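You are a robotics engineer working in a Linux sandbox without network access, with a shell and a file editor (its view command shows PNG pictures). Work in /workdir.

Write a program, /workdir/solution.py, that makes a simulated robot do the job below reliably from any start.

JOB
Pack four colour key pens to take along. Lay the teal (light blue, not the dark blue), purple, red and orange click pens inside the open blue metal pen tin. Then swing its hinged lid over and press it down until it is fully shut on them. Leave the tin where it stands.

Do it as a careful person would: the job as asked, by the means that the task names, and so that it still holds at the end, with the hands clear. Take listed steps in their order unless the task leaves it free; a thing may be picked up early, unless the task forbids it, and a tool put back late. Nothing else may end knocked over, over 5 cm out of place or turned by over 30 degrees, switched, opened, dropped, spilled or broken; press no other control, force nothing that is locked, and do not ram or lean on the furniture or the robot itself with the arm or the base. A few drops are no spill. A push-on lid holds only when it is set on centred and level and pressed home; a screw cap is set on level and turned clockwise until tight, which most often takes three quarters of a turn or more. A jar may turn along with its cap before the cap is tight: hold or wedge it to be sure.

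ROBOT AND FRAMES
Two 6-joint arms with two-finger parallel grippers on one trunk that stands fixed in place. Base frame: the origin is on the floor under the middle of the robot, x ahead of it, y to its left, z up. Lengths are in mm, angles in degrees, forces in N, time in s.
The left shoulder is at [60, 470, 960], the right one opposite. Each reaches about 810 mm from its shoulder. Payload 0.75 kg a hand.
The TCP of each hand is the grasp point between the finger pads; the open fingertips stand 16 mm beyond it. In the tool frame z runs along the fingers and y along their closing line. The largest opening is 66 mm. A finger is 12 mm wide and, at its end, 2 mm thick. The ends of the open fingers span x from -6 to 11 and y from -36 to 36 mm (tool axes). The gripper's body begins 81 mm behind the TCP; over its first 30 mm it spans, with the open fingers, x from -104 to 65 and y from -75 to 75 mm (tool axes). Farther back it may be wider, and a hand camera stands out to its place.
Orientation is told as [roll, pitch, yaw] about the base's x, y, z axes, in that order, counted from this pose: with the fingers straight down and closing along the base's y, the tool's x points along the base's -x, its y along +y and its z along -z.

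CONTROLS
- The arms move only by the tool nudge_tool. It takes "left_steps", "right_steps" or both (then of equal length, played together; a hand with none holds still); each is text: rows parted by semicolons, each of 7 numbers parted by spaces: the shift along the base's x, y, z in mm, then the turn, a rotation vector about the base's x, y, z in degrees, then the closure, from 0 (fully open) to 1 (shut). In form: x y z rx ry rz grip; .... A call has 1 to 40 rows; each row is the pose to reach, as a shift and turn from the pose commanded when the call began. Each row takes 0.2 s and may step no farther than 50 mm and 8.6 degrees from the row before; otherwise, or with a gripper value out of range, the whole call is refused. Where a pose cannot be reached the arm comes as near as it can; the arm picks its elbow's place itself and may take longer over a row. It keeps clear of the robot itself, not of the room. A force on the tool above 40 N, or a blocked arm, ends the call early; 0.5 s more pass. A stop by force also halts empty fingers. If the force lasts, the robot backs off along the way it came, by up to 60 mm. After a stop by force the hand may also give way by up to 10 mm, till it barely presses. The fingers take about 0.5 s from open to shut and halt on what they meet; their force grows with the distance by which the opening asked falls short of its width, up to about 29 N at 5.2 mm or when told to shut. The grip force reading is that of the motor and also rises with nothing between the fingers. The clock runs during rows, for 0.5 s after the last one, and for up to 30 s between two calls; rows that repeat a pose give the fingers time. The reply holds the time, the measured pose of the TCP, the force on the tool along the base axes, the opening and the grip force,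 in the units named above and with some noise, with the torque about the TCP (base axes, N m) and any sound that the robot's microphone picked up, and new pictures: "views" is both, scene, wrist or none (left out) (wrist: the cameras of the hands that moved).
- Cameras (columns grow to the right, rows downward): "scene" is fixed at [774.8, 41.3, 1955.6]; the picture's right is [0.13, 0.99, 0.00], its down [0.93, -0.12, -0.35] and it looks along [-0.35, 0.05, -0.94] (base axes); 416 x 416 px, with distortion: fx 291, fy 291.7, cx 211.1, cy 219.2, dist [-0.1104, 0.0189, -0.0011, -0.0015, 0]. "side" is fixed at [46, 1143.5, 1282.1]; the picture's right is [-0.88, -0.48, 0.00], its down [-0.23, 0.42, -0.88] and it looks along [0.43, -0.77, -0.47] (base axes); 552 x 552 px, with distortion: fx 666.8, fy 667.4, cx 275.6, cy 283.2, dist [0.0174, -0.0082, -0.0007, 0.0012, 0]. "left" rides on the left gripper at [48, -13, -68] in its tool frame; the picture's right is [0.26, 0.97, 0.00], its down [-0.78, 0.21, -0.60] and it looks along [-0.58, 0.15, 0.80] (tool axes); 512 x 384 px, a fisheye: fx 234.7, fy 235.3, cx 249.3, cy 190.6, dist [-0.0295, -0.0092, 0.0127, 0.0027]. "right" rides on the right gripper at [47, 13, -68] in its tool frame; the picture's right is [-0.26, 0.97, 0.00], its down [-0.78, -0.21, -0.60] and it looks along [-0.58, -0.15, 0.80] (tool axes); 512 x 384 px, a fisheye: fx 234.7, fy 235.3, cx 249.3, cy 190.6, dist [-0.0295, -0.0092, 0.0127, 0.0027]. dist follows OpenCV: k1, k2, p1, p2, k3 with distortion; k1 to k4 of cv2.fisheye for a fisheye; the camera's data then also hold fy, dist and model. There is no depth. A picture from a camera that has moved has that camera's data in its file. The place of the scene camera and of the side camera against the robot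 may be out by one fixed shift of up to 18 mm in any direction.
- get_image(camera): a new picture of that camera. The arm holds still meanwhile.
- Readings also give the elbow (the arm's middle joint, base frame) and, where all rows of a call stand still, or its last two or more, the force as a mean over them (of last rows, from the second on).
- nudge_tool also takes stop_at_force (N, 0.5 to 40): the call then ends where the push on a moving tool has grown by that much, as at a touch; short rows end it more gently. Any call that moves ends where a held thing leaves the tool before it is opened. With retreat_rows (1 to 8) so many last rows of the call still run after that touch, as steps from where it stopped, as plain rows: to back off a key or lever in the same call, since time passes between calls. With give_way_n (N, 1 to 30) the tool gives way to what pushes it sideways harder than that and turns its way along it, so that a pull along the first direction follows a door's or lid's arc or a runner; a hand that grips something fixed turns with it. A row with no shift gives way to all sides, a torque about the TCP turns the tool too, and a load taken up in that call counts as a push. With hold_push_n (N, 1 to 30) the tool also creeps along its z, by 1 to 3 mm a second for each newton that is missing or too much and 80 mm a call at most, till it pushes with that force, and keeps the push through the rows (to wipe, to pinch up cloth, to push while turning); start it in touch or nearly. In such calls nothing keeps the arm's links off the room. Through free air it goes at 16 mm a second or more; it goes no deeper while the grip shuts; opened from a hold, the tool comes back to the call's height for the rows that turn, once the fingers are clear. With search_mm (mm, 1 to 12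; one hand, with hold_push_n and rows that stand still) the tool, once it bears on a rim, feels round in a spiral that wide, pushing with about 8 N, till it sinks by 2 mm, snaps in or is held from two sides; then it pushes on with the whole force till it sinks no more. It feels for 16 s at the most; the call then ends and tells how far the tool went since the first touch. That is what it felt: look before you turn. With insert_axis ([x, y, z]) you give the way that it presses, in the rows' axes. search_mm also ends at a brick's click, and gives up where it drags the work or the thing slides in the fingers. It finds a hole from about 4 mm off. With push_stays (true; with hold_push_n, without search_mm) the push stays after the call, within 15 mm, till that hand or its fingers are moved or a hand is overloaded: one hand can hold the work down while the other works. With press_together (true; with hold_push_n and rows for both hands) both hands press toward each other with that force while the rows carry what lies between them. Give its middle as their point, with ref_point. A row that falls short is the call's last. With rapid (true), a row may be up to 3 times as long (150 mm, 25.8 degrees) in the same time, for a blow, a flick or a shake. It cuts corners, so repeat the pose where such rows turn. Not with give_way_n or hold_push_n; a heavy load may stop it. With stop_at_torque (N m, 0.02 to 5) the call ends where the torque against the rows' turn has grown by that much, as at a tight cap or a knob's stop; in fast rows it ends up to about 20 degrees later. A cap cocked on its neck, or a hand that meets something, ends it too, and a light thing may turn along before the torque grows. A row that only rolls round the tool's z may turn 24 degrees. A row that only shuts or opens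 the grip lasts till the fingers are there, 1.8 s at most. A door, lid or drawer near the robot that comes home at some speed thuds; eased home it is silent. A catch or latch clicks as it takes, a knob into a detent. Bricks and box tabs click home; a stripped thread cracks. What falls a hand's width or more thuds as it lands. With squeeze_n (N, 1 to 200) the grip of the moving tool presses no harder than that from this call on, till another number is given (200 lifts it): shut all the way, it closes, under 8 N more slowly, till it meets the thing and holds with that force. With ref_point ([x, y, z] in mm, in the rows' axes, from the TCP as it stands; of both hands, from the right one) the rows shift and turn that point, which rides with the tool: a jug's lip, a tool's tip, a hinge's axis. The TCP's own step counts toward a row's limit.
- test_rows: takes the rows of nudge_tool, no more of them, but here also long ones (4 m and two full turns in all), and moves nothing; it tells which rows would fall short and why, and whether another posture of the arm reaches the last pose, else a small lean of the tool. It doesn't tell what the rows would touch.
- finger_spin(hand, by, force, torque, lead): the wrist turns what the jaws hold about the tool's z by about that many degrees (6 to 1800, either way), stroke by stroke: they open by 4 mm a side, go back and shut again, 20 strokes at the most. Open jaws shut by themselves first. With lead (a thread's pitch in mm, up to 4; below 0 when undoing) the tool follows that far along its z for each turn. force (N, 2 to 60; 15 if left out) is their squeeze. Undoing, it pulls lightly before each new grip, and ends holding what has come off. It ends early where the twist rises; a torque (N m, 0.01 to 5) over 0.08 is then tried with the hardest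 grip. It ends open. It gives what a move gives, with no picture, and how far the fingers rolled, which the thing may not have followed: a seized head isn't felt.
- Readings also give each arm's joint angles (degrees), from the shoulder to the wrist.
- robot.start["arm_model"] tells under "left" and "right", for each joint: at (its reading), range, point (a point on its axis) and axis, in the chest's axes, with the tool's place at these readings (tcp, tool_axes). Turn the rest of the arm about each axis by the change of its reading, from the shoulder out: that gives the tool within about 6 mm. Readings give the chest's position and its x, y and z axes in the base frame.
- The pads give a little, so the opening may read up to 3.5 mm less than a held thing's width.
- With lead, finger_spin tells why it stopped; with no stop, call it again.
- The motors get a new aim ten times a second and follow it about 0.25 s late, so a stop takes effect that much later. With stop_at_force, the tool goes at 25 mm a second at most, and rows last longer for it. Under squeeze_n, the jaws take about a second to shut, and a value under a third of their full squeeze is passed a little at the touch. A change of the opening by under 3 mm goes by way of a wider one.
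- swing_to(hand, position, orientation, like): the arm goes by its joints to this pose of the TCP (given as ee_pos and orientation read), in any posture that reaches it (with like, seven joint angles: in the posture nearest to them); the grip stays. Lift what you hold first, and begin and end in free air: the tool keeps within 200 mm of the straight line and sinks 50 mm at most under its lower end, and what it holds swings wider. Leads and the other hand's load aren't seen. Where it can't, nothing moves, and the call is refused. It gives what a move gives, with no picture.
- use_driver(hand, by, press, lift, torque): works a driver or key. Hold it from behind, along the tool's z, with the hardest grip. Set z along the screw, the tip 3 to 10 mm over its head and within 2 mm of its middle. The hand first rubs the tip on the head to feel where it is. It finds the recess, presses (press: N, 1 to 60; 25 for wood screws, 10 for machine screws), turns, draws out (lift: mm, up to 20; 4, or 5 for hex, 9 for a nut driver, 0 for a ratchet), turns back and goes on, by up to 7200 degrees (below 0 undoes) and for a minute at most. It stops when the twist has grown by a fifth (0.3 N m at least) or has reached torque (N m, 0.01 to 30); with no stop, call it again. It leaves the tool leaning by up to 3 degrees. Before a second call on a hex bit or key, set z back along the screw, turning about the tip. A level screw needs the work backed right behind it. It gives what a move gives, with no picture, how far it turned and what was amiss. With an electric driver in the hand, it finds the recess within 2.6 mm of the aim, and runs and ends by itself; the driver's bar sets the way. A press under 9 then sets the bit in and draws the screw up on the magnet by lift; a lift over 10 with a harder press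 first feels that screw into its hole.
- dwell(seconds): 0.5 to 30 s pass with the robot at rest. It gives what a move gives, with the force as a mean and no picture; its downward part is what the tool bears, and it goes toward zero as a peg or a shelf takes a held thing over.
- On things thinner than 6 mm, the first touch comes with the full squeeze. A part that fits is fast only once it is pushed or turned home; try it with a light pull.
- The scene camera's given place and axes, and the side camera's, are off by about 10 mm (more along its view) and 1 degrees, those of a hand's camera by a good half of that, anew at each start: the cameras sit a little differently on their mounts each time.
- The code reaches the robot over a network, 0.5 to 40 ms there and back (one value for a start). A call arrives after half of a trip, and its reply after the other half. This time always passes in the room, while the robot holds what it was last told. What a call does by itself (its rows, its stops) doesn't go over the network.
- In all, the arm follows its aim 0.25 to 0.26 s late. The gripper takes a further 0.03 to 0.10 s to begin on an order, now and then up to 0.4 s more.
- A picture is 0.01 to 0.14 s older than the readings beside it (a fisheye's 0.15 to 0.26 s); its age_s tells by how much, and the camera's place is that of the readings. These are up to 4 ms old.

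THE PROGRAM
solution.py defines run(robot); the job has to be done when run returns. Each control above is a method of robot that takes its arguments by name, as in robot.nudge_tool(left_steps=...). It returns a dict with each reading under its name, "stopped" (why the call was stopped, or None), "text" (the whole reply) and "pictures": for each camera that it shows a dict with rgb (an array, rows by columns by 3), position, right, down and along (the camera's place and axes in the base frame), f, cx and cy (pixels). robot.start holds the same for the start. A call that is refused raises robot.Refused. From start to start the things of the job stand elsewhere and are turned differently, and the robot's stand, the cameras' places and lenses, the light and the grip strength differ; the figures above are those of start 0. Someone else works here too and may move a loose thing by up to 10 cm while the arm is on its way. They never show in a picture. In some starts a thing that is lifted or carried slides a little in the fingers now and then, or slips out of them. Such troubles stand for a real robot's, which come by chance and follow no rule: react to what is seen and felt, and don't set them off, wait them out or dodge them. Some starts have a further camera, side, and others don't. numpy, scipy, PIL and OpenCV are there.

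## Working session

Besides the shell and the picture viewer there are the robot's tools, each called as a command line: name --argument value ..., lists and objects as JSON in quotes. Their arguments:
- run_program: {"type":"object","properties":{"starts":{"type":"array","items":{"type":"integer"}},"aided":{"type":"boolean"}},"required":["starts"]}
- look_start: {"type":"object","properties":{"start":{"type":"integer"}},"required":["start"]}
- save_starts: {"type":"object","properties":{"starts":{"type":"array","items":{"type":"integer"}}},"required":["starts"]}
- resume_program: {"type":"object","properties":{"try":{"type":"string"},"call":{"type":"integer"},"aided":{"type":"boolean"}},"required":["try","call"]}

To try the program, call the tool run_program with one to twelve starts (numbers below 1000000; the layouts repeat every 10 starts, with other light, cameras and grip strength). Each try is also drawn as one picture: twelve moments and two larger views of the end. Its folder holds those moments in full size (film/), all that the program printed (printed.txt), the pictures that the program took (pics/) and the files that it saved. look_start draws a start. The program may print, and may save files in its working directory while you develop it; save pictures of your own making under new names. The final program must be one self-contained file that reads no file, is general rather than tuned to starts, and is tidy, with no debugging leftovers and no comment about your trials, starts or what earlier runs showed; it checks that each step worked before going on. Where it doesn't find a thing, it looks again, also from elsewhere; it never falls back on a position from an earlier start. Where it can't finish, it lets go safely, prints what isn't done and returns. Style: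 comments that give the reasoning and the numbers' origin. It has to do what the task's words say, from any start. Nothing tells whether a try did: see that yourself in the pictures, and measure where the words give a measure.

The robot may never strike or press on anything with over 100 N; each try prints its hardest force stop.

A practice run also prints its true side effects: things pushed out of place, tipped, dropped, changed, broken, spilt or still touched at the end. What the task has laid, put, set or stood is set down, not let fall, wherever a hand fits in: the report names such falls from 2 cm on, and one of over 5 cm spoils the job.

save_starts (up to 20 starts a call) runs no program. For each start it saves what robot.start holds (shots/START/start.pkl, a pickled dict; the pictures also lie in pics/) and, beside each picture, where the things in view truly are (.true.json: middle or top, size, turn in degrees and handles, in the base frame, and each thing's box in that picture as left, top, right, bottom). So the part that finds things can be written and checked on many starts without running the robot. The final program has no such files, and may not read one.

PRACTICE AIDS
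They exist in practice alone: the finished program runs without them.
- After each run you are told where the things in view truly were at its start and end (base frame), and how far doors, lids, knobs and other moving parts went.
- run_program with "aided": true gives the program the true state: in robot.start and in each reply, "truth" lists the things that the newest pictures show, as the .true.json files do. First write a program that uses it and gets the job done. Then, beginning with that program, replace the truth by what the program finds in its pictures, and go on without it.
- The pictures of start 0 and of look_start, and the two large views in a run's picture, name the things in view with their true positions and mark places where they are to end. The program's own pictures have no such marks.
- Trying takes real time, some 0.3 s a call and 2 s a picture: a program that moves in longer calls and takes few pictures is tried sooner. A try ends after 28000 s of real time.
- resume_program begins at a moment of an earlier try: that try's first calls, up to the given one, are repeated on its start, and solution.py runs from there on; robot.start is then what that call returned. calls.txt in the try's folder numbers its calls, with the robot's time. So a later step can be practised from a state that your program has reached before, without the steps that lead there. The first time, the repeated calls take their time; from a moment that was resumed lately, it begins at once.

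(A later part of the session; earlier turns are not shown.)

```bash
cd /workdir && cat src/20*.py
```

```text
# ---------------------------------------------------------------- pictures

class View:
    """A picture with the pose that it was taken from. For a hand camera, q holds the joints."""

    def __init__(self, picture, q=None, opening=None):
        self.rgb = np.asarray(picture["rgb"], np.float32)
        self.lens = Lens(picture)
        self.pose = camera_pose(picture)
        self.q, self.opening = q, opening
        height, width = self.rgb.shape[:2]
        self.usable = np.ones((height, width), np.float32)
        if self.lens.fisheye:
            # The fisheye's picture is a disc of about 1.1 f in radius, with a dark border.
            v, u = np.mgrid[:height, :width]
            self.usable *= np.hypot(u - width / 2, v - height / 2) < 1.05 * self.lens.f[0]

    def pixels(self, points):
        return self.lens.pixels(self.pose.inward(points))

    def on_plane(self, pixels, z):
        rays = self.lens.rays(pixels) @ self.pose.R.T
        return self.pose.p + rays * ((z - self.pose.p[2]) / np.minimum(rays[..., 2], -1e-3))[..., None]

    def sample(self, layer, points):
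        """A per-pixel layer read out where a 2-D array of points appears; 0 outside the picture."""
        uv = self.pixels(points).astype(np.float32)
        return cv2.remap(layer, uv[..., 0], uv[..., 1], cv2.INTER_LINEAR)

    def covered(self, points):
        """A mask of the pixels within the outline of these points."""
        mask = np.zeros_like(self.usable)
        cv2.fillConvexPoly(mask, cv2.convexHull(np.round(self.pixels(points)).astype(np.int32)), 1.0)
        return mask

    def pixel_size(self, points):
        """How many mm of a level surface one pixel covers there, in its longer direction."""
        distance = np.linalg.norm(points - self.pose.p, axis=-1)
        drop = np.maximum(self.pose.p[2] - points[..., 2], 1.0)
        return distance * (distance / drop if self.lens.fisheye else 1.0) / self.lens.f[0]


def grid(origin, first, second, a, b):
    """The points origin + a[i] * first + b[j] * second."""
    return origin + np.multiply.outer(a, first)[:, None] + np.multiply.outer(b, second)[None]


def masked_blur(values, mask, sigma):
    return cv2.GaussianBlur(values * mask, (0, 0), sigma) / (cv2.GaussianBlur(mask, (0, 0), sigma) + 1e-4)


def is_wood(rgb):
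    """The desk is a strong orange-brown; the floor is a much paler brown and fails the blue test."""
    r, g, b = np.moveaxis(cv2.GaussianBlur(rgb, (0, 0), 1.0), -1, 0)
    return (r > 35) & (b < 0.52 * r) & (g < 0.85 * r) & (g > 0.27 * r)


# ---------------------------------------------------------------- calibration

FINGER_CORNER = np.array([8.0, 34.0, 0.0])  # open fingertip's corner on the camera's side, from the tips' middle


def finger_corners(views, mount):
    """Pixels of both open fingertips' corners, or None. The fingers are the part that is
    colourless in every picture, while the desk moves behind them."""
    colour = np.percentile([v.rgb.max(-1) - v.rgb.min(-1) for v in views], 70, axis=0).astype(np.float32)
    lens, found = views[0].lens, []
    for side in (1, -1):
        corner = FINGER_CORNER * [1, side, 1]
        expected, ahead = lens.pixels(mount.inward([corner, corner + [1.0, -0.6 * side, 0.6]]))
        ahead = (ahead - expected) / np.linalg.norm(ahead - expected)
        # The mount is off by about 6 mm, or 15 px at the fingertips: search three times as far.
        steps = np.arange(-45, 45, 0.25)
        uv = grid(expected, ahead, np.array([-ahead[1], ahead[0]]), steps, steps).astype(np.float32)
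        patch = cv2.remap(colour, uv[..., 0], uv[..., 1], cv2.INTER_CUBIC)
        dark, bright = np.percentile(patch, [2, 80])
        labels, count = ndimage.label(patch < dark + 0.45 * (bright - dark))
        if count == 0 or bright < dark + 20:
            return None
        rows, columns = np.nonzero(labels == 1 + np.argmax(np.bincount(labels.ravel())[1:]))
        if rows.max() >= len(steps) - 2:
            return None
        front = rows >= rows.max() - 1
        found.append(uv[rows[front], columns[front]].mean(0))
    return np.array(found)


def grain_map(view, points):
    """The desk's fine grain as seen from above, and where it is to be trusted."""
    wood = cv2.erode((is_wood(view.rgb) * view.usable).astype(np.float32), np.ones((5, 5)))
    mask = ((view.sample(wood, points) > 0.99) & (view.pixel_size(points) < 3.2)).astype(np.float32)
    shade = view.sample(np.log(0.5 * view.rgb[..., 0] + view.rgb[..., 1] + 10), points)
    return (masked_blur(shade, mask, 1.0) - masked_blur(shade, mask, 5.0)) * mask, mask


def match_grain(first, second, reach, half=15):
    """Cells (i, j) of the first grain map and where the same patch of grain lies in the second."""
    box = (2 * half + 1, 2 * half + 1)
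    filled_1, filled_2 = cv2.boxFilter(first[1], -1, box), cv2.boxFilter(second[1], -1, box)
    margin = half + reach
    candidates = (filled_1 > 0.9) & (filled_2 > 0.6)
    pairs = []
    for i, j in margin + 14 * np.argwhere(candidates[margin:-margin:14, margin:-margin:14]):
        score = cv2.matchTemplate(second[0][i - margin:i + margin + 1, j - margin:j + margin + 1],
                                  first[0][i - half:i + half + 1, j - half:j + half + 1], cv2.TM_CCORR_NORMED)
        score *= filled_2[i - reach:i + reach + 1, j - reach:j + reach + 1] > 0.8
        a, b = np.unravel_index(np.argmax(score), score.shape)
        w = score[max(a - 1, 0):a + 2, max(b - 1, 0):b + 2].astype(float)
        if w.shape != (3, 3) or w[1, 1] < 0.55 or w.min() <= 0:
            continue
        # A paraboloid through the peak gives the fraction of a cell.
        mixed = (w[2, 2] + w[0, 0] - w[0, 2] - w[2, 0]) / 4
        bend = np.array([[w[2, 1] + w[0, 1] - 2 * w[1, 1], mixed], [mixed, w[1, 2] + w[1, 0] - 2 * w[1, 1]]])
        if np.linalg.det(bend) > 1e-6:
            part = -np.linalg.solve(bend, [(w[2, 1] - w[0, 1]) / 2, (w[1, 2] - w[1, 0]) / 2])
            if np.abs(part).max() < 1:
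                pairs.append([i, j, i + a - reach + part[0], j + b - reach + part[1]])
    if len(pairs) < 8:
        return np.zeros((0, 4))
    # Two views of one plane differ by a homography; false matches and raised things do not fit it.
    pairs = np.array(pairs)
    _, fits = cv2.findHomography(pairs[:, :2], pairs[:, 2:], cv2.RANSAC, 1.5)
    return pairs[fits.ravel() > 0] if fits is not None and fits.sum() >= 8 else np.zeros((0, 4))


class Calibration:
    """Where the fingertips and the hand camera truly are, given the motors' readings.

    The readings are off by some degrees, mostly through a fixed offset of each joint. These
    offsets, the sag under gravity, the height above the desk and the camera's mount are fitted
    so that the desk's grain lies in one place in all pictures and the fingertips appear where
    they are seen. The first joint's offset only turns the whole picture of the world, so it is left out.
    """

    # Expected size of each unknown: 5 joint offsets (deg), 3 sags (deg per m of lever), height (mm),
    # the mount's shift (mm) and turn (deg), and the fingertips' shift on the hand (mm).
    SPREAD = np.array([2, 2, 4, 4, 4, 1, 1, 1, 20, 6, 6, 6, 1, 1, 1, 0.7, 0.7, 0.3])

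    def __init__(self, chain, given_mount):
        self.chain, self.given_mount = chain, given_mount
        self.x = np.zeros(len(self.SPREAD))

    def mount(self, x=None):
        x = self.x if x is None else x
        return Pose(self.given_mount.p + x[9:12], turn(x[12:15]) @ self.given_mount.R)

    def tips(self, q, x=None):
        x = self.x if x is None else x
        read, axes, points = self.chain.forward(q)
        offset = np.r_[0, x[:5]]
        # Shoulder, elbow and wrist sag in step with the hand's lever about their axes.
        levers = np.sum(np.cross(read.p - 100 * read.R[:, 2] - points, -UP) * axes, axis=1) / 1000
        offset[[1, 2, 4]] += x[5:8] * levers[[1, 2, 4]]
        true = self.chain.forward(q + offset)[0]
        return true.shifted(x[8] * UP + true.R @ x[15:18])

    def camera(self, q, x=None):
        return self.tips(q, x) @ self.mount(x)

    def joints_for(self, pose, q):
        """The motor angles that put the true fingertips at this pose, or None."""
        for _ in range(3):
            q = self.chain.solve(pose @ self.tips(q).inverse() @ self.chain.forward(q)[0], q)
            if q is None:
                break
        return q

    def fit(self, views, corners):
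        """Fit to pictures of the desk; returns how many grain matches agree with the result."""
        cell, agreeing = 1.5, 0
        for view in views:
            view.pose = self.camera(view.q)
        middle = np.mean([v.pose.p for v in views], axis=0)
        steps = cell * np.arange(-330, 330)
        points = grid(np.r_[middle[:2], DESK], np.eye(3)[0], np.eye(3)[1], steps, steps)
        # 6 degrees of error shift the desk by up to 60 mm between two pictures; later rounds search less far.
        for reach in (40, 10, 4):
            maps = [grain_map(view, points) for view in views]
            matches = []
            for i in range(1, len(views)):
                shared = [np.sum(maps[i][1] * maps[j][1]) for j in range(i)]
                for j in np.argsort(shared)[::-1][:3 if reach > 10 else 5]:
                    pairs = match_grain(maps[i], maps[j], reach)
                    if len(pairs):
                        places = [points[0, 0] + cell * np.c_[cells, np.zeros(len(cells))]
                                  for cells in (pairs[:, :2], pairs[:, 2:])]
                        matches.append((i, j, views[i].pose.inward(places[0]), views[j].pose.inward(places[1])))
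            if not matches:
                return 0
            agreeing = self._adjust(views, matches, corners)
            for view in views:
                view.pose = self.camera(view.q)
        return agreeing

    def _adjust(self, views, matches, corners):
        """Gauss-Newton with weights that shut out matches which stay far off."""
        lens = views[0].lens

        def misses(x):
            cameras = [self.camera(view.q, x) for view in views]
            grain = []
            for i, j, *rays in matches:
                hits, distances = [], []
                for camera, ray in zip((cameras[i], cameras[j]), rays):
                    ray = ray @ camera.R.T
                    ray *= ((DESK - camera.p[2]) / ray[:, 2])[:, None]
                    hits.append((camera.p + ray)[:, :2])
                    distances.append(np.linalg.norm(ray, axis=1))
                grain.append((hits[0] - hits[1]) * (lens.f[0] / np.hypot(*distances))[:, None])   # in pixels
            fingers = np.zeros(4)
            if corners is not None:
                seen = lens.pixels(self.mount(x).inward([FINGER_CORNER, FINGER_CORNER * [1, -1, 1]]))
                fingers = 5 * (seen - corners).ravel()
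            return np.r_[np.concatenate(grain).ravel(), fingers, x / self.SPREAD]

        count = 2 * sum(len(m[2]) for m in matches)
        for tolerance in (20, 10, 5, 2.5, 1.2, 0.8, 0.8):
            miss = misses(self.x)
            J = np.stack([misses(self.x + 0.001 * e) - miss for e in np.eye(len(self.x))], 1) / 0.001
            weight = np.ones(len(miss))
            weight[:count] = 1 / (1 + (miss[:count] / tolerance) ** 2)
            self.x = self.x - np.linalg.solve(J.T @ (J * weight[:, None]), J.T @ (weight * miss))
        return int(np.sum(np.hypot(*misses(self.x)[:count].reshape(-1, 2).T) < 1.0))
```

```bash
cd /workdir && cat src/30*.py
```

```text
# ---------------------------------------------------------------- the hand's shape

# Measured from pictures of the hand. Each row: height above the fingertips, the finger's x range,
# and its inner and outer face counted from half the opening. The fingers are wedges.
FINGER = np.array([[0, -3, 8, 0, 1.5], [45, -21, 19, 4, 24], [62, -27, 29, 6, 28], [94, -27, 29, 6, 28]], float)
# Boxes (x, y, height ranges): the rail that the fingers run on, the housing ahead, the hand camera, the wrist.
BODY = [((-24, 24), (-77, 77), (94, 124)), ((-110, -40), (-24, 24), (112, 160)),
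        ((24, 68), (-28, 28), (82, 116)), ((-36, 36), (-36, 36), (116, 220))]


def box_points(ranges, spacing=11.0):
    """Points on the surface of a box."""
    axes = [np.linspace(low, high, int(np.ceil((high - low) / spacing)) + 1) for low, high in ranges]
    points = np.stack(np.meshgrid(*axes, indexing="ij"), -1).reshape(-1, 3)
    return points[np.isin(np.arange(len(points)), np.nonzero((points[:, :, None] == ranges).any((1, 2))))]


BODY_POINTS = np.concatenate([box_points(np.array(box, float)) for box in BODY]) * [1, 1, -1]


def finger_points(opening, side):
    """Points on one finger, in the axes of the fingertips' pose."""
    heights = np.r_[0:45:2.5, 45:95:7]
    x0, x1, inner, outer = (np.interp(heights, FINGER[:, 0], FINGER[:, k]) for k in range(1, 5))
    return np.concatenate([np.c_[x0 + part * (x1 - x0), side * (opening / 2 + face), -heights]
                           for part in np.linspace(0, 1, 5) for face in (inner, outer)])


def hand_points(opening):
    """Points on the hand, and between its fingertips, which sweep that space as they shut."""
    between = [[x, y, 0] for x in FINGER[0, 1:3] for y in np.arange(-opening / 2, opening / 2, 2.0)]
    return np.concatenate([finger_points(opening, 1), finger_points(opening, -1), between, BODY_POINTS])


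def finger_mask(view, mount):
    return np.maximum(*(view.covered(view.pose.outward(mount.inward(finger_points(view.opening, side))))
                        for side in (1, -1)))


def hide_fingers(view, mount):
    view.usable = cv2.erode(view.usable * (1 - finger_mask(view, mount)), np.ones((3, 3)))


def white_balance(views, mount):
    """Gains that undo the camera's colour cast. Over the desk the grey fingers read 1.135 : 1 : 0.935
    without one, and being dark they show a cast about a quarter stronger than other things do."""
    grey = 0.5 + np.concatenate([view.rgb[cv2.erode(finger_mask(view, mount) * view.usable, np.ones((15, 15))) > 0]
                                 for view in views])
    return np.float32(([1.135, 1, 0.935] / np.median(grey / grey[:, 1:2], axis=0)) ** 0.8)


def climb(score, x, steps):
    """Raise a score by trying each number up and down, in ever finer steps."""
    x = np.array(x, float)
    best = score(x)
    for step in steps:
        for _ in range(40):
            before = best
            for move in np.r_[np.diag(step), -np.diag(step)]:
                value = score(x + move) if move.any() else best
                if value > best:
                    best, x = value, x + move
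            if best == before:
                break
    return x, best


# ---------------------------------------------------------------- the tin

# The tin's axes: origin on the desk under its middle, x along it, y toward the hinge.
# Its sizes are fitted to its outline in pictures; the walls are about 2 mm thick.
TIN_HALF = np.array([95.0, 37.5, 24.5])     # half length, half width, height
TIN_CORNER = 8.0
INSIDE_HALF = np.array([92.5, 35.0])
FLOOR = 4.0
HINGE = np.array([0.0, 39.0, 25.0])
LID_LOW, LID_HIGH = np.array([-96.0, -77.0, -8.0]), np.array([96.0, -4.0, 1.0])   # the shut lid, from the hinge
LID_OPEN = 115.0


class Tin:
    def __init__(self, x, y, yaw, lid=LID_OPEN, agreement=0.0):
        self.numbers = np.array([x, y, yaw, lid], float)
        self.yaw, self.lid, self.agreement = yaw, lid, agreement
        self.frame = Pose([x, y, DESK], turn(yaw * UP))
        self.lid_frame = self.frame @ Pose(HINGE, turn([-lid, 0, 0]))

    def solids(self):
        """Corner points of the body and of the lid."""
        corners = np.array([(TIN_HALF[:2] - TIN_CORNER) * np.sign(heading(a)[:2]) + TIN_CORNER * heading(a)[:2]
                            for a in np.arange(7.5, 360, 25.0)])
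        body = np.concatenate([np.c_[corners, np.full(len(corners), z)] for z in (0, TIN_HALF[2])])
        lid = np.stack(np.meshgrid(*zip(LID_LOW, LID_HIGH)), -1).reshape(-1, 3)
        return self.frame.outward(body), self.lid_frame.outward(lid)

    def lid_distance(self, points):
        points = self.lid_frame.inward(points)
        return float(np.linalg.norm(points - np.clip(points, LID_LOW, LID_HIGH), axis=-1).min())

    def wall_distance(self, points):
        """How far a thing stays from the walls, on the side of its lowest point; below 0 if it cuts them."""
        inside = self.holds(points[np.argmin(points[:, 2])])
        points = self.frame.inward(points)
        beside = (INSIDE_HALF - abs(points[:, :2])).min(1) if inside else (abs(points[:, :2]) - TIN_HALF[:2]).max(1)
        above = points[:, 2] - TIN_HALF[2]
        return float(np.where(np.minimum(beside, above) > 0, np.hypot(beside, above), np.maximum(beside, above)).min())

    def distance(self, points):
        """The room to walls and lid. A touch of the lid may throw it over, so it counts as 8 mm into a wall."""
        lid = self.lid_distance(points)
        return min(self.wall_distance(points), lid, 2 * lid - 8)

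    def mouth(self):
        return self.frame.outward(box_points(np.array([[-1, 1], [-1, 1], [1, 1]]) * np.r_[INSIDE_HALF, TIN_HALF[2]][:, None]))

    def with_lid(self, lid):
        return Tin(*self.numbers[:3], lid, self.agreement)

    def holds(self, points, margin=0.0):
        """Whether the points lie within its walls as seen from above."""
        return bool(np.all(abs(self.frame.inward(points)[..., :2]) < INSIDE_HALF + margin))


def tin_evidence(view):
    """+1 where a pixel is blue, -1 where it is brown, 0 where it is grey or hidden. Halfway between
    the tin's blue and the desk's brown, blue is a little under red, so the zero lies there."""
    r, _, b = np.moveaxis(view.rgb, -1, 0)
    blue = np.clip(1.2 + (b - r) / (b + r + 10) / 0.12, -1, 1)
    return (blue * np.clip((view.rgb.max(-1) - view.rgb.min(-1) - 8) / 10, 0, 1) * view.usable).astype(np.float32)


def blue_patches(view, ratio=1.3):
    """The middles of the blue patches on the desk that are large enough for the tin, largest first.
    Without a colour cast the tin has 1.65 times as much blue as red; with one, grey can reach 1.3."""
    r, g, b = np.moveaxis(cv2.GaussianBlur(view.rgb, (0, 0), 1.0), -1, 0)
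    blue = (b > ratio * r) & (b > r + 45 * (ratio - 1)) & (g > r + 0.3 * (b - r)) & (view.usable > 0)
    labels, count = ndimage.label(ndimage.binary_closing(blue, iterations=2))
    wood, patches = (is_wood(view.rgb) * view.usable).astype(np.float32), []
    for label in 1 + np.nonzero(np.bincount(labels.ravel(), minlength=count + 1)[1:] > 60)[0]:
        rows, columns = np.nonzero(labels == label)
        points = view.on_plane(np.c_[columns, rows], DESK + 35)
        middle, hull = points.mean(0), cv2.convexHull(points[:, :2].astype(np.float32))
        around = view.sample(wood, middle + np.array([[130 * heading(a) for a in range(0, 360, 5)]]))
        if 3000 < cv2.contourArea(hull) < 90000 and min(cv2.minAreaRect(hull)[1]) > 35 and around.mean() > 0.15:
            patches.append((cv2.contourArea(hull), middle))
    return [middle for _, middle in sorted(patches, key=lambda patch: -patch[0])]


class Outline:
    """Scores a guess of the tin by the blue that its outline holds in some views."""

    def __init__(self, views, around, cell):
        steps = np.arange(-260, 260, cell)
        self.points = grid(np.r_[around[:2], DESK + TIN_HALF[2]], np.eye(3)[0], np.eye(3)[1], steps, steps)
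        self.cell, self.eyes = cell, [view.pose.p for view in views]
        # Cells count by the pixels that they are made of, up to one pixel per mm.
        self.maps = [view.sample(tin_evidence(view), self.points)
                     * np.minimum(1, view.pixel_size(self.points) ** -2.0).astype(np.float32) for view in views]

    def masks(self, tin):
        solids = tin.solids()
        for eye in self.eyes:
            mask = np.zeros(self.points.shape[:2], np.uint8)
            for solid in solids:
                drop = np.maximum(eye[2] - solid[:, 2], 10.0)
                cast = eye + (solid - eye) * ((eye[2] - self.points[0, 0, 2]) / drop)[:, None]
                cells = (cast - self.points[0, 0])[:, 1::-1] / self.cell
                cv2.fillConvexPoly(mask, cv2.convexHull(np.round(16 * cells).astype(np.int32)), 1, cv2.LINE_8, 4)
            yield mask

    def score(self, numbers):
        return sum(cv2.mean(m, mask)[0] * cv2.countNonZero(mask) for m, mask in zip(self.maps, self.masks(Tin(*numbers))))

    def agreement(self, numbers):
        """The share of blue within the outline, against brown within it and blue just outside it."""
        good = bad = 0.0
        size = 2 * int(12 / self.cell) + 1
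        for m, mask in zip(self.maps, self.masks(Tin(*numbers))):
            inside, around = m[mask > 0], m[cv2.dilate(mask, np.ones((size, size))) > mask]
            good += inside[inside > 0].sum()
            bad += around[around > 0].sum() - inside[inside < 0].sum()
        return good / (good + bad + 300 / self.cell ** 2)


def refine_tin(views, tin, free_lid=False):
    """The tin near a guess that is right to some millimetres."""
    outline = Outline(views, tin.frame.p, 0.7)
    # Red and orange pens in the tin would count as desk, so brown within its rim is let pass.
    mouth = np.all(abs(tin.frame.inward(outline.points)[..., :2]) < INSIDE_HALF - 2, axis=-1)
    for evidence in outline.maps:
        evidence[mouth & (evidence < 0)] = 0
    step = np.array([1, 1, 0.7, 1.5 * free_lid])
    numbers, _ = climb(outline.score, tin.numbers, [2 * step, 0.6 * step, 0.25 * step])
    return Tin(*numbers, outline.agreement(numbers))


def find_tin(views, around, lids=(LID_OPEN,)):
    """The tin within some centimetres of a place, at any turn."""
    outline = Outline(views, around, 4.0)
    step = np.array([1, 1, 0.6, 0])
    guesses = [climb(outline.score, [around[0], around[1], yaw, lid], [16 * step, 6 * step, 2 * step])
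               for yaw in range(0, 360, 30) for lid in lids]
    return refine_tin(views, Tin(*max(guesses, key=lambda guess: guess[1])[0]), free_lid=len(lids) > 1)


def tin_has_moved(view, tin):
    """Whether a picture shows bare desk more than 5 mm within the tin's outline. Stray pixels come
    to 200 mm^2; a shift of 20 mm bares 1000 or more."""
    outline = Outline([view], tin.frame.p, 2.0)
    inside = cv2.erode(next(outline.masks(tin)), np.ones((6, 6)))
    bare = view.sample(np.float32(is_wood(view.rgb) * view.usable), outline.points)
    dbg("  desk within", 4 * np.sum(inside * bare))
    return outline.cell ** 2 * np.sum(inside * bare) > 700


# ---------------------------------------------------------------- the pens

COLOURS = ("teal", "purple", "red", "orange")
PEN_RADIUS = 5.0
ON_DESK, ON_FLOOR = DESK + PEN_RADIUS, DESK + FLOOR + PEN_RADIUS    # a lying pen's axis, outside the tin and in it
# Along a pen, from its middle toward its point (measured in pictures): the coloured barrel, the
# part of it under the silver clip, the dark grey grip, and both ends.
BARREL, CLIP, GRIP, PEN_HALF = (-63, 32), (-63, -19), (32, 62), 72.5


class Pen:
    """A pen's middle and the way to its point; how well a picture fits it, and that picture's mm per pixel."""

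    def __init__(self, middle, yaw, pitch=0.0, quality=1.0, pixel=1.0):
        self.middle, self.yaw, self.pitch = np.array(middle, float), yaw, pitch
        self.axes = turn(yaw * UP) @ turn([0, -pitch, 0])
        self.along, self.quality, self.pixel = self.axes[:, 0], quality, pixel

    def points(self, count=19):
        return self.middle + np.outer(np.linspace(-PEN_HALF, PEN_HALF, count), self.along)

    def reversed(self):
        """The pen with its barrel in the same place and its grip at the other end."""
        return Pen(self.middle + sum(BARREL) * self.along, self.yaw + 180, -self.pitch, self.quality, self.pixel)

    def crosses(self, other):
        """Whether one may lie on the other: seen from above, their thick parts overlap by a third."""
        first, second = (pen.points(100)[10:-10, :2] for pen in (self, other))
        return np.linalg.norm(first[:, None] - second, axis=-1).min() < 6.5


def pen_layers(view, colour, tin):
    """Per pixel: the barrel's colour, the grip's grey, the clip's silver, and whether it is in view."""
    hue, saturation, value = np.moveaxis(cv2.cvtColor(view.rgb / 255, cv2.COLOR_RGB2HSV), -1, 0)
    # Measured hues: teal 201-206, the tin 208-212 and paler, the dark blue pen 230-237,
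    # purple 250-256, red 355-358, the desk 18-26, orange 18-28.
    if colour == "teal":
        # Green less red, as a share of blue: about 0.45 on the pen, under 0.3 on the tin's shaded walls.
        barrel = (hue > 185) & (saturation * (240 - hue) / 60 > 0.31)
    elif colour == "purple":
        barrel = (abs(hue - 264) < 20) & (saturation > 0.42)
    elif colour == "red":
        barrel = (abs(wrap(hue - 353)) < 14) & (saturation > 0.45)
    else:
        # Orange has the desk's hue, but is about 1.8 times as bright as the wood around it, in shade too.
        wood = (is_wood(view.rgb) * view.usable).astype(np.float32)
        usual = around = np.median(value[wood > 0]) if wood.any() else 0.4
        for limit in (1.6, 1.25, 1.25):
            plain = wood * (value < limit * around)
            around = (cv2.GaussianBlur(value * plain, (0, 0), 12) + 0.03 * usual) / (cv2.GaussianBlur(plain, (0, 0), 12) + 0.03)
        no_desk = cv2.erode(view.covered(tin.mouth()), np.ones((7, 7))) > 0
        barrel = (abs(hue - 23) < 11) & np.where(no_desk, saturation > 0.5, (saturation > 0.62) & (value > 1.45 * around))
    # The dark blue pen's blurred edges look purple against the desk, and teal against a green pen.
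    dark_blue = (abs(hue - 232) < 11) & (saturation > 0.5)
    barrel &= (value > 0.15) & (cv2.GaussianBlur(np.float32(barrel) - 1.5 * dark_blue, (0, 0), 2.0) > 0)
    grey = (saturation < 0.4) & (value < 0.5)
    silver = (saturation < 0.45) & (value > 0.35)
    return np.dstack([barrel, grey, silver, np.ones_like(grey)]).astype(np.float32) * view.usable[..., None]


def slide_pen(view, layers, origin, along, across, shifts):
    """Fit the pen's pattern along a line: the best shift of its middle from the origin, and the
    share of the pattern that is seen there (what is hidden counts neither for nor against)."""
    steps = np.arange(-190.0, 191.0)
    strip = view.sample(layers, grid(origin, along, across, steps, np.arange(-14.0, 15.0)))
    barrel, grey, silver, seen = np.moveaxis(strip[:, 11:18].mean(1), -1, 0)
    barrel = np.minimum(1, 2 * np.maximum(barrel, strip[:, 9:20, 0].mean(1)))
    # Colour on both sides means a broad thing such as the tin, not a pen.
    broad = np.minimum(strip[:, :5, 0].mean(1), strip[:, -5:, 0].mean(1))
    zones = [((CLIP[1], BARREL[1]), 2 * np.minimum(1, barrel + 0.4 * silver) - seen - 3 * broad),
             (CLIP, 2 * np.minimum(1, barrel + 0.8 * silver) - seen - 3 * broad),
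             (GRIP, 2 * np.minimum(1, 1.3 * grey) - seen - barrel),
             ((BARREL[0] - 22, BARREL[0] - 2), -2 * barrel), ((GRIP[1], GRIP[1] + 20), -2 * barrel)]
    total = np.zeros(len(shifts))
    for (low, high), evidence in zones:
        summed = np.r_[0, np.cumsum(evidence)]
        total += summed[shifts + high + 190] - summed[shifts + low + 190]
    best = np.nonzero(total > total.max() - 0.5)[0]
    return float(np.mean(shifts[best])), float(total.max() / (GRIP[1] - BARREL[0]))


def find_pens(view, colour, tin, z):
    """All that looks like a pen of this colour with its axis at height z, the best first."""
    layers = pen_layers(view, colour, tin)
    labels, count = ndimage.label(cv2.dilate(layers[..., 0], np.ones((3, 3))) > 0)
    rows, columns = np.nonzero(layers[..., 0])
    if len(rows) == 0:
        return []
    points, labels = view.on_plane(np.c_[columns, rows], z), labels[rows, columns]
    sizes = view.pixel_size(points)
    pens = []
    for label in np.nonzero(np.bincount(labels[sizes < 4.5], minlength=count + 1) >= 12)[0]:
        chosen = (labels == label) & (sizes < 4.5)
        for _ in range(3):
            # Highlights and the clip break the barrel up: gather what lies on the same line.
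            middle = np.average(points[chosen], axis=0, weights=sizes[chosen] ** 2)
            along = np.linalg.svd((points[chosen] - middle) * sizes[chosen, None], full_matrices=False)[2][0]
            across = np.cross(UP, along)
            chosen = (abs((points - middle) @ across) < 7) & (abs((points - middle) @ along) < 75)
            if chosen.sum() < 12:
                break
        else:
            fits = [(*slide_pen(view, layers, middle, sign * along, across, np.arange(-60, 61)), sign) for sign in (1, -1)]
            shift, quality, sign = max(fits, key=lambda fit: fit[1])
            if quality > 0.4:
                pen = Pen(middle + shift * sign * along, yaw_of(sign * along), 0.0, quality, float(np.median(sizes[chosen])))
                pens.append(centre_pen(view, layers, pen))
    return sorted(pens, key=lambda pen: -pen.quality)


def centre_pen(view, layers, pen):
    """Lay the axis through the bare barrel and the grip; the clip stands proud and would skew it."""
    across, offsets = np.cross(UP, pen.along), np.arange(-9.0, 9.1, 0.5)
    sides = []
    for layer, (low, high) in ((0, (CLIP[1] + 2, BARREL[1] - 2)), (1, (GRIP[0] + 2, GRIP[1] - 4))):
        strip = view.sample(layers, grid(pen.middle, pen.along, across, np.arange(low, high, 1.0), offsets))
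        profile = strip[..., layer].mean(0)
        # A grip that is partly hidden or lies against more grey has no clear middle.
        if strip[..., 3].mean() < 0.95 or not 4 < 0.5 * profile.sum() < 13:
            break
        sides.append(((low + high) / 2, profile @ offsets / profile.sum()))
    if not sides:
        return pen
    slope = (sides[1][1] - sides[0][1]) / (sides[1][0] - sides[0][0]) if len(sides) == 2 else 0.0
    # The barrel's own line is as good a guess of the turn as this short baseline, so they share it.
    return Pen(pen.middle + sides[0][1] * across, pen.yaw + np.degrees(slope) / 2, 0.0, pen.quality, pen.pixel)


def triangulate(sightings):
    """A pen's height and pitch from two sightings (the camera's place, the pen as if it lay level).
    Each fixes a plane through the pen's axis, and a ray in that plane through its middle."""
    planes = []
    for eye, pen in sightings:
        ray = (pen.middle - eye) / np.linalg.norm(pen.middle - eye)
        normal = np.cross(pen.along, ray) / np.linalg.norm(np.cross(pen.along, ray))
        # The pen's ends are less sharp than its sides, so the planes across it count a fifth.
        planes += [(normal, eye), (0.2 * np.cross(normal, ray), eye)]
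    middle = np.linalg.lstsq([n for n, _ in planes], [n @ eye for n, eye in planes], rcond=None)[0]
    along = np.cross(planes[0][0], planes[2][0])
    along *= np.sign(along @ sightings[0][1].along) / np.linalg.norm(along)
    return Pen(middle, yaw_of(along), float(np.degrees(np.arcsin(along[2]))))
```

```bash
cd /workdir && cat src/40*.py src/50*.py
```

```text
# ---------------------------------------------------------------- the arm

TCP = Pose(-TIP, np.eye(3))                 # the TCP, from the fingertips
WRIST = 216.0                               # from the fingertips back to the wrist's centre
# With the wrist this far from the shoulder the elbow is nearly straight, and the joints' friction
# alone reads as about 30 N. Stretched further it reads up to 38 N, close to the 40 N stop.
REACH, STRETCH = 572.0, 20.0
SLACK = 2.5                                 # the shoulder's friction holds it until its command has turned back so far
TRAVEL = DESK + 140                         # the open lid is 102 mm high, and the arm may run 26 mm low


class Trouble(Exception):
    """A step did not go as planned; the text says what was seen or felt."""


def tool_axes(yaw, lean=0.0, roll=0.0):
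    """The tool over a level line at this yaw, closing across it, with the camera looking along it.
    Lean tips the wrist forward along the line; roll tips it to the line's right."""
    return turn(yaw * UP) @ turn([roll, 0, 0]) @ turn([0, lean, 0]) @ TOOL_DOWN


class Arm:
    """One arm, steered in true poses of the fingertips."""

    def __init__(self, robot, hand):
        self.robot, self.hand, self.chain = robot, hand, Chain(robot.start, hand)
        self._note(robot.start)
        self.command, self.closure, self.holding = self.read, 0.0, False
        self.lag = np.zeros(6)              # shift and turn that the soft joints lose on the way down
        self.slack = 0.0                    # what is added to the shoulder's command on the way up
        self.descending = False             # whether the lag was learnt in the move just made
        self.clicked = False
        self.gains = np.ones(3, np.float32)  # the hand camera's white balance
        self.calibration = Calibration(self.chain, self.read.inverse() @ camera_pose(robot.start["pictures"][hand]))

    def _note(self, reply):
        axes = Rotation.from_euler("xyz", reply[self.hand + "_orientation"], degrees=True).as_matrix() @ TOOL_DOWN
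        self.read = Pose(reply[self.hand + "_ee_pos"], axes) @ TCP.inverse()
        self.q = self._solve(self.read, np.array(reply[self.hand + "_joint angles"])[self.chain.used])
        self.opening = reply[self.hand + "_gripper_width"]

    def _solve(self, read, q):
        """The joint readings are rounded too coarsely for a camera, so they are fitted to the pose."""
        solved = self.chain.solve(read, q)
        return q if solved is None else solved

    @property
    def pose(self):
        return self.calibration.tips(self.q)

    def overreach(self, pose):
        return np.linalg.norm(pose.p - WRIST * pose.R[:, 2] - self.chain.shoulder) - REACH

    def within_reach(self, pose):
        """The pose with the wrist tipped toward the shoulder as far as is needed."""
        axis = np.cross(heading(yaw_of(pose.p - self.chain.shoulder)), UP)
        for _ in range(4):
            pose = Pose(pose.p, turn(np.degrees(max(self.overreach(pose), 0) / WRIST) * axis) @ pose.R)
        return pose

    def joints(self, pose, margin=0.0):
        """Motor angles for a pose with the elbow up; None if a joint comes within the margin of its limit."""
        q, shoulder = self.chain.at.copy(), self.chain.shoulder
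        now, axes, _ = self.chain.forward(q)
        q[0] += axes[0] @ UP * wrap(yaw_of(pose.p - shoulder) - yaw_of(now.p - shoulder))
        now, axes, _ = self.chain.forward(q)
        q[5] += axes[5] @ rotvec(pose.R @ now.R.T)
        q = self.calibration.joints_for(pose, q)
        if q is None:
            return None
        q[5] = wrap(q[5])
        low, high = self.chain.limits.T
        return q if np.all((q > low + margin) & (q < high - margin)) else None

    def can_reach(self, *poses):
        return all(self.overreach(pose) < STRETCH and self.joints(pose, margin=4.0) is not None for pose in poses)

    def _play(self, poses, rest):
        """One call through these read poses; returns whether it ran to its end."""
        origin = self.command @ TCP
        rows = [np.r_[(pose @ TCP).p - origin.p, rotvec(pose.R @ origin.R.T), self.closure]
                for pose in poses + poses[-1:] * rest]
        steps = ";".join(" ".join(f"{number:.3f}" for number in row) for row in rows)
        try:
            reply = self.robot.nudge_tool(**{self.hand + "_steps": steps}, views="none")
        except self.robot.Refused as refusal:
            raise Trouble(f"a move was refused ({refusal})") from refusal
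        self._note(reply)
        self.clicked |= "click" in reply["text"]
        self.command, self.slack = (self.read, 0.0) if reply["stopped"] else (poses[-1], self.slack)
        # The pads give by up to 3.5 mm on a 10 mm pen; with much less between them they are empty.
        if self.holding and self.opening < 4.0:
            self.holding = False
            raise Trouble("the pen left the fingers")
        return not reply["stopped"]

    def _raised(self, pose, angle):
        """The pose, turned upward about the shoulder."""
        shoulder = self.chain.shoulder
        R = turn(angle * np.cross(heading(yaw_of(pose.p - WRIST * pose.R[:, 2] - shoulder)), UP))
        return Pose(shoulder - R @ shoulder, R) @ pose

    def move(self, pose, step=28.0, rest=1):
        """Go straight to a pose, by so many mm a row. The tool turns as the joints would take it,
        which keeps the last joint off its limit."""
        goal = self.joints(pose)
        if goal is None:
            raise Trouble("a pose was out of reach")
        end = self.chain.forward(goal)[0].p + self.lag[:3]
        self.descending, stalls = False, 0
        while stalls < 3:
            start, q = self._raised(self.command, -self.slack), self.q
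            skew = rotvec(start.R @ self.chain.forward(q)[0].R.T)

            def at(t):
                axes = self.chain.forward(q + t * (goal - q))[0].R
                return Pose(start.p + t * (end - start.p), turn(skew + t * (self.lag[3:] - skew)) @ axes)

            probes = [at(t) for t in np.linspace(0, 1, 9)]
            angle = 8 * max(np.linalg.norm(rotvec(b.R @ a.R.T)) for a, b in zip(probes, probes[1:]))
            count = int(max(np.linalg.norm(end - start.p) / step, angle / 7.0)) + 1
            # Without a first row that takes up the shoulder's slack, a lift would begin 10 mm sideways.
            slack = self.slack if abs(goal[1] - q[1]) < 0.3 else SLACK * (goal[1] < q[1])
            poses = [self._raised(at(k / count), slack) for k in range(int(slack == self.slack), count + 1)]
            self.slack = slack
            # 20 rows turn by 140 degrees at most, so that their rotation vectors stay unambiguous.
            if all(self._play(poses[k:k + 20], rest * (k + 20 >= len(poses))) for k in range(0, len(poses), 20)):
                return
            # Friction alone can set the force stop off, so go on for as long as the arm gains ground.
            stalls += np.abs(goal - self.q).max() > np.abs(goal - q).max() - 1.0
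        raise Trouble("force stops kept the arm from going on")

    def rise(self, height=TRAVEL):
        pose = self.pose
        if pose.p[2] < height - 10:
            self.move(self.within_reach(pose.shifted((height - pose.p[2]) * UP)), step=20)

    def miss(self, pose):
        now = self.pose
        return np.r_[pose.p - now.p, rotvec(pose.R @ now.R.T)]

    def lower(self, pose, direction, heights):
        """Come down on a pose in stages, learning the lag from each. While the arm keeps going
        down its friction stays the same, so the next stage ends within about 1 mm."""
        for height in heights:
            aim, lag_known = pose.shifted(height * direction), self.descending
            self.move(aim, step=np.clip(np.linalg.norm(aim.p - self.pose.p) / 4, 4, 20), rest=2)
            miss = self.miss(aim)
            if lag_known and miss[2] < -10:
                raise Trouble("the fingers met something on the way down")
            self.lag, self.descending = self.lag + miss, True

    def touch_down(self, pose, give):
        """The last millimetres of a descent; returns whether something holds the hand up by more than
        the given amount. The command then comes back to where the hand is, which takes its load off."""
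        self.move(pose, step=3.5, rest=2)
        resting = self.miss(pose)[2] < -give
        if resting:
            self.move(self.pose)
        return resting

    def grip(self, opening):
        self.closure, self.holding = 1 - opening / FULL_OPENING, False
        # A stop by force halts the fingers too, but it also takes the load off them.
        if not self._play([self.command], rest=2):
            self._play([self.command], rest=2)

    def look(self):
        """A picture from the hand camera, once the arm is at rest: it is up to 0.26 s old."""
        self._note(self.robot.dwell(seconds=0.5))
        picture = self.robot.get_image(camera=self.hand)["pictures"][self.hand]
        read = camera_pose(picture) @ self.calibration.given_mount.inverse()
        view = View(picture, self._solve(read, self.q), self.opening)
        view.pose, view.rgb = self.calibration.camera(view.q), view.rgb * self.gains
        return view


# ---------------------------------------------------------------- plans

PAD = np.array([2.5, 0.0, 0.0])             # middle of the fingertips' edge, which spans x from -3 to 8
APPROACH_OPENING = 30.0                     # 10 mm of play on each side; the camera still sees the whole pen
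NARROW_OPENING = 14.0                       # the fingertips wedge in between a pen and one that touches it
RELEASE_OPENING = 13.0                      # frees the pen and pushes its neighbours as little as can be
NEAR = 25.0                                 # height of the last look before a grasp
LAYING_LEAN = 21                            # with more lean the rail finds no way past the open lid


def pinch_depth(R):
    """How far a pen's axis lies behind the fingertips when they pinch it and reach what it lies on."""
    return (PEN_RADIUS - 5.5 * abs(R[2, 0]) - 6.5 * abs(R[2, 1])) / -R[2, 2]


def shortfall(have, want):
    return max(0.0, 1 - have / want) ** 2


class Grasp:
    """A way to pick a pen up: where along it, the tool's heading, lean and roll against the pen, the
    opening, and the slant of the way up, which leads out from under the open lid."""

    def __init__(self, station, flip, lean, roll, opening, slant=0.0):
        self.station, self.flip, self.lean, self.roll = station, flip, lean, roll
        self.opening, self.slant = opening, slant

    def pose(self, pen):
        against = tool_axes(self.flip, self.lean, self.roll)
        point, R = pen.middle + self.station * pen.along, pen.axes @ against
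        # A raised pen has no desk under it to stop the fingers, and its height is only known to 3 mm.
        depth = pinch_depth(against) + np.clip(point[2] - ON_FLOOR, 0, 3)
        return Pose(point + depth * R[:, 2] - R @ PAD, R)

    def direction(self, pen):
        """The way up from the pen, in the plane between the fingers."""
        return -tool_axes(pen.yaw + self.flip, 0, self.roll)[:, 2]

    def way(self, arm, pen, tin):
        """The poses at the pen, just over it and at travel height."""
        at = self.pose(pen)
        near = at.shifted(NEAR * self.direction(pen))
        return at, near, arm.within_reach(near.shifted((TRAVEL - near.p[2]) * (UP + self.slant * tin.frame.R[:, 1])))


def clearance(way, pen, tin):
    """How far the hand stays from the tin on its way up from a grasp, and the lifted pen from the lid.
    A pen may lie close to the lid to begin with, so its distance counts double."""
    hand, held = hand_points(APPROACH_OPENING), way[0].inward(pen.points())
    room = np.inf
    for part in np.linspace(0, 0.7, 6):
        hand_there, pen_there = ((1 - part) * way[1].outward(p) + part * way[2].outward(p) for p in (hand, held))
        room = min(room, tin.distance(hand_there), 2 * tin.lid_distance(pen_there))
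    return room


def cluttered(view, pen, station):
    """The share of the two places where the fingers land that is seen to be other than bare desk.
    Where the pen is raised by 13 mm or more, the fingertips stay over any neighbour."""
    point = pen.middle + station * pen.along
    spots = grid(point - 3 * UP, pen.along, heading(pen.yaw + 90), np.arange(-10.0, 11, 2), np.r_[-22:-10:2.0, 12:24:2.0])
    share = view.sample(np.float32(~is_wood(view.rgb) * view.usable), spots).mean()
    return float(share * np.interp(point[2] - ON_FLOOR, [5, 13], [1, 0]))


def plan_grasp(arm, pen, tin, view):
    """The best grasp within reach, or None, and its cost. One unit of cost is a grasp 35 mm off the
    pen's balance or one on the clip, 22 degrees of lean, 13 of roll, or 13 mm of room instead of 16."""
    places = {}
    for station in range(-47, 46, 10):
        cost, clutter = ((station - 3) / 35) ** 2 + 0.7 * (station < CLIP[1] + 8), cluttered(view, pen, station)
        places[station, APPROACH_OPENING] = cost + 10 * clutter
        places[station, NARROW_OPENING] = cost + 3 + 3 * clutter
    # With the camera on the shoulder's side, the last joint is near the middle of its range.
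    outward = yaw_of(pen.middle - arm.chain.shoulder)
    flips = {flip: 0.2 * (wrap(pen.yaw + flip - outward) / 180) ** 2 for flip in (0, 180)}
    options = [(places[station, opening] + flips[flip] + (lean / 22) ** 2 + 2 * (abs(lean) > LAYING_LEAN) + (roll / 13) ** 2,
                station, flip, lean, roll, opening)
               for station, opening in places for flip in flips for lean in range(-28, 29, 7) for roll in range(-28, 29, 4)]
    hands = {opening: hand_points(opening) for opening in (APPROACH_OPENING, NARROW_OPENING)}
    best, least = None, 65.0                # beyond this, the hand would touch the lid or straddle a wall
    for cost, *numbers in sorted(options):
        if cost >= least:
            break
        at = Grasp(*numbers).pose(pen)
        stretch, room = max(arm.overreach(at), 0) / STRETCH, tin.distance(at.outward(hands[numbers[-1]]))
        if stretch > 1 or cost + 4 * stretch + 30 * shortfall(room, 16) >= least:
            continue
        for slant in (0.0, 0.3, 0.6):
            grasp = Grasp(*numbers, slant)
            way = grasp.way(arm, pen, tin)
            total = cost + 4 * stretch + slant + 30 * shortfall(min(room, clearance(way, pen, tin)), 16)
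            if total < least and arm.can_reach(way[0], way[2]):
                best, least = grasp, total
    return best, least


class Hold:
    """A pen in the fingers: its middle in the tool's axes, and the tool's heading and lean against it."""

    def __init__(self, middle, flip, lean):
        self.middle, self.flip, self.lean = middle, flip, lean

    def outline(self):
        """Points around the pen in the tool's axes, with room for its clip and a small slide."""
        return self.middle + box_points(np.array([[-90.0, 90], [-8, 8], [-6, 6]])) @ tool_axes(0, self.lean)

    def pen(self, pose):
        """Where the pen lies when the tool has this pose."""
        return Pen(pose.outward(self.middle), yaw_of(pose.R @ tool_axes(0, self.lean)[0]) + self.flip)

    def pose(self, tin, flip, lane, roll):
        """The pen on the tin's floor, along it and so far toward the hinge; roll tips the wrist away from
        the lid. The lower fingertip stays 3 mm off the floor even when open, or it would drag the tin."""
        R = tool_axes(tin.yaw + flip, self.lean, -roll if flip else roll)
        pose = Pose(tin.frame.outward([0, lane, FLOOR + PEN_RADIUS]) - R @ self.middle, R)
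        lowest = pose.outward(np.r_[finger_points(RELEASE_OPENING, 1), finger_points(RELEASE_OPENING, -1)])[:, 2].min()
        return pose.shifted(max(0, DESK + FLOOR + 3 - lowest) * UP)


def plan_lanes(arm, hold, tin):
    """The tool's heading over the tin, and the roll for each lane that the hand fits into.
    The wedge-shaped fingers must pass the rim, and the 154 mm wide rail the open lid."""
    hand, plans = hand_points(RELEASE_OPENING), []
    for flip in (0, 180):
        rolls = [roll for roll in range(0, 25, 3) if arm.can_reach(hold.pose(tin, flip, 0, roll))]
        lanes = {}
        for lane in range(-20, 21):
            rooms = []
            for roll in rolls:
                points = hold.pose(tin, flip, lane, roll).outward(hand)
                rooms.append((min(tin.wall_distance(points), tin.lid_distance(points) / 2, 5) - roll / 30, roll))
            if rooms and max(rooms)[0] > 1.5:
                lanes[lane] = max(rooms)[1]
        twist = abs(wrap(tin.yaw + flip - yaw_of(tin.frame.p - arm.chain.shoulder)))
        plans.append((len(lanes) - twist / 45, flip, lanes))
    _, flip, lanes = max(plans)
    if not lanes:
        raise Trouble("the hand does not fit into the tin")
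    return flip, lanes


def lane_cost(lane, packed):
    """By how many mm a pen laid in this lane would crowd the others. The opening fingers push pens
    18 mm away. Toward the hinge these roll off, so the tin is filled from there; the front finger
    overhangs, pins a pen to the floor and drags the tin along, as does a row that meets the wall."""
    cost, counts = -0.1 * lane, {1: 0, -1: 0}
    for ends in packed.values():
        offsets = ends[:, 1] - lane
        side = 1 if offsets.mean() > 0 else -1
        counts[side] += 1
        cost += max(0, 11 - (abs(offsets.mean()) + (side * offsets).min()) / 2)
        cost += 0.4 * max(0, 18 + offsets.mean()) * (side < 0)
    return cost + sum(max(0, side * lane + 18 + 10.5 * count - 5 - INSIDE_HALF[1]) for side, count in counts.items() if count)
```

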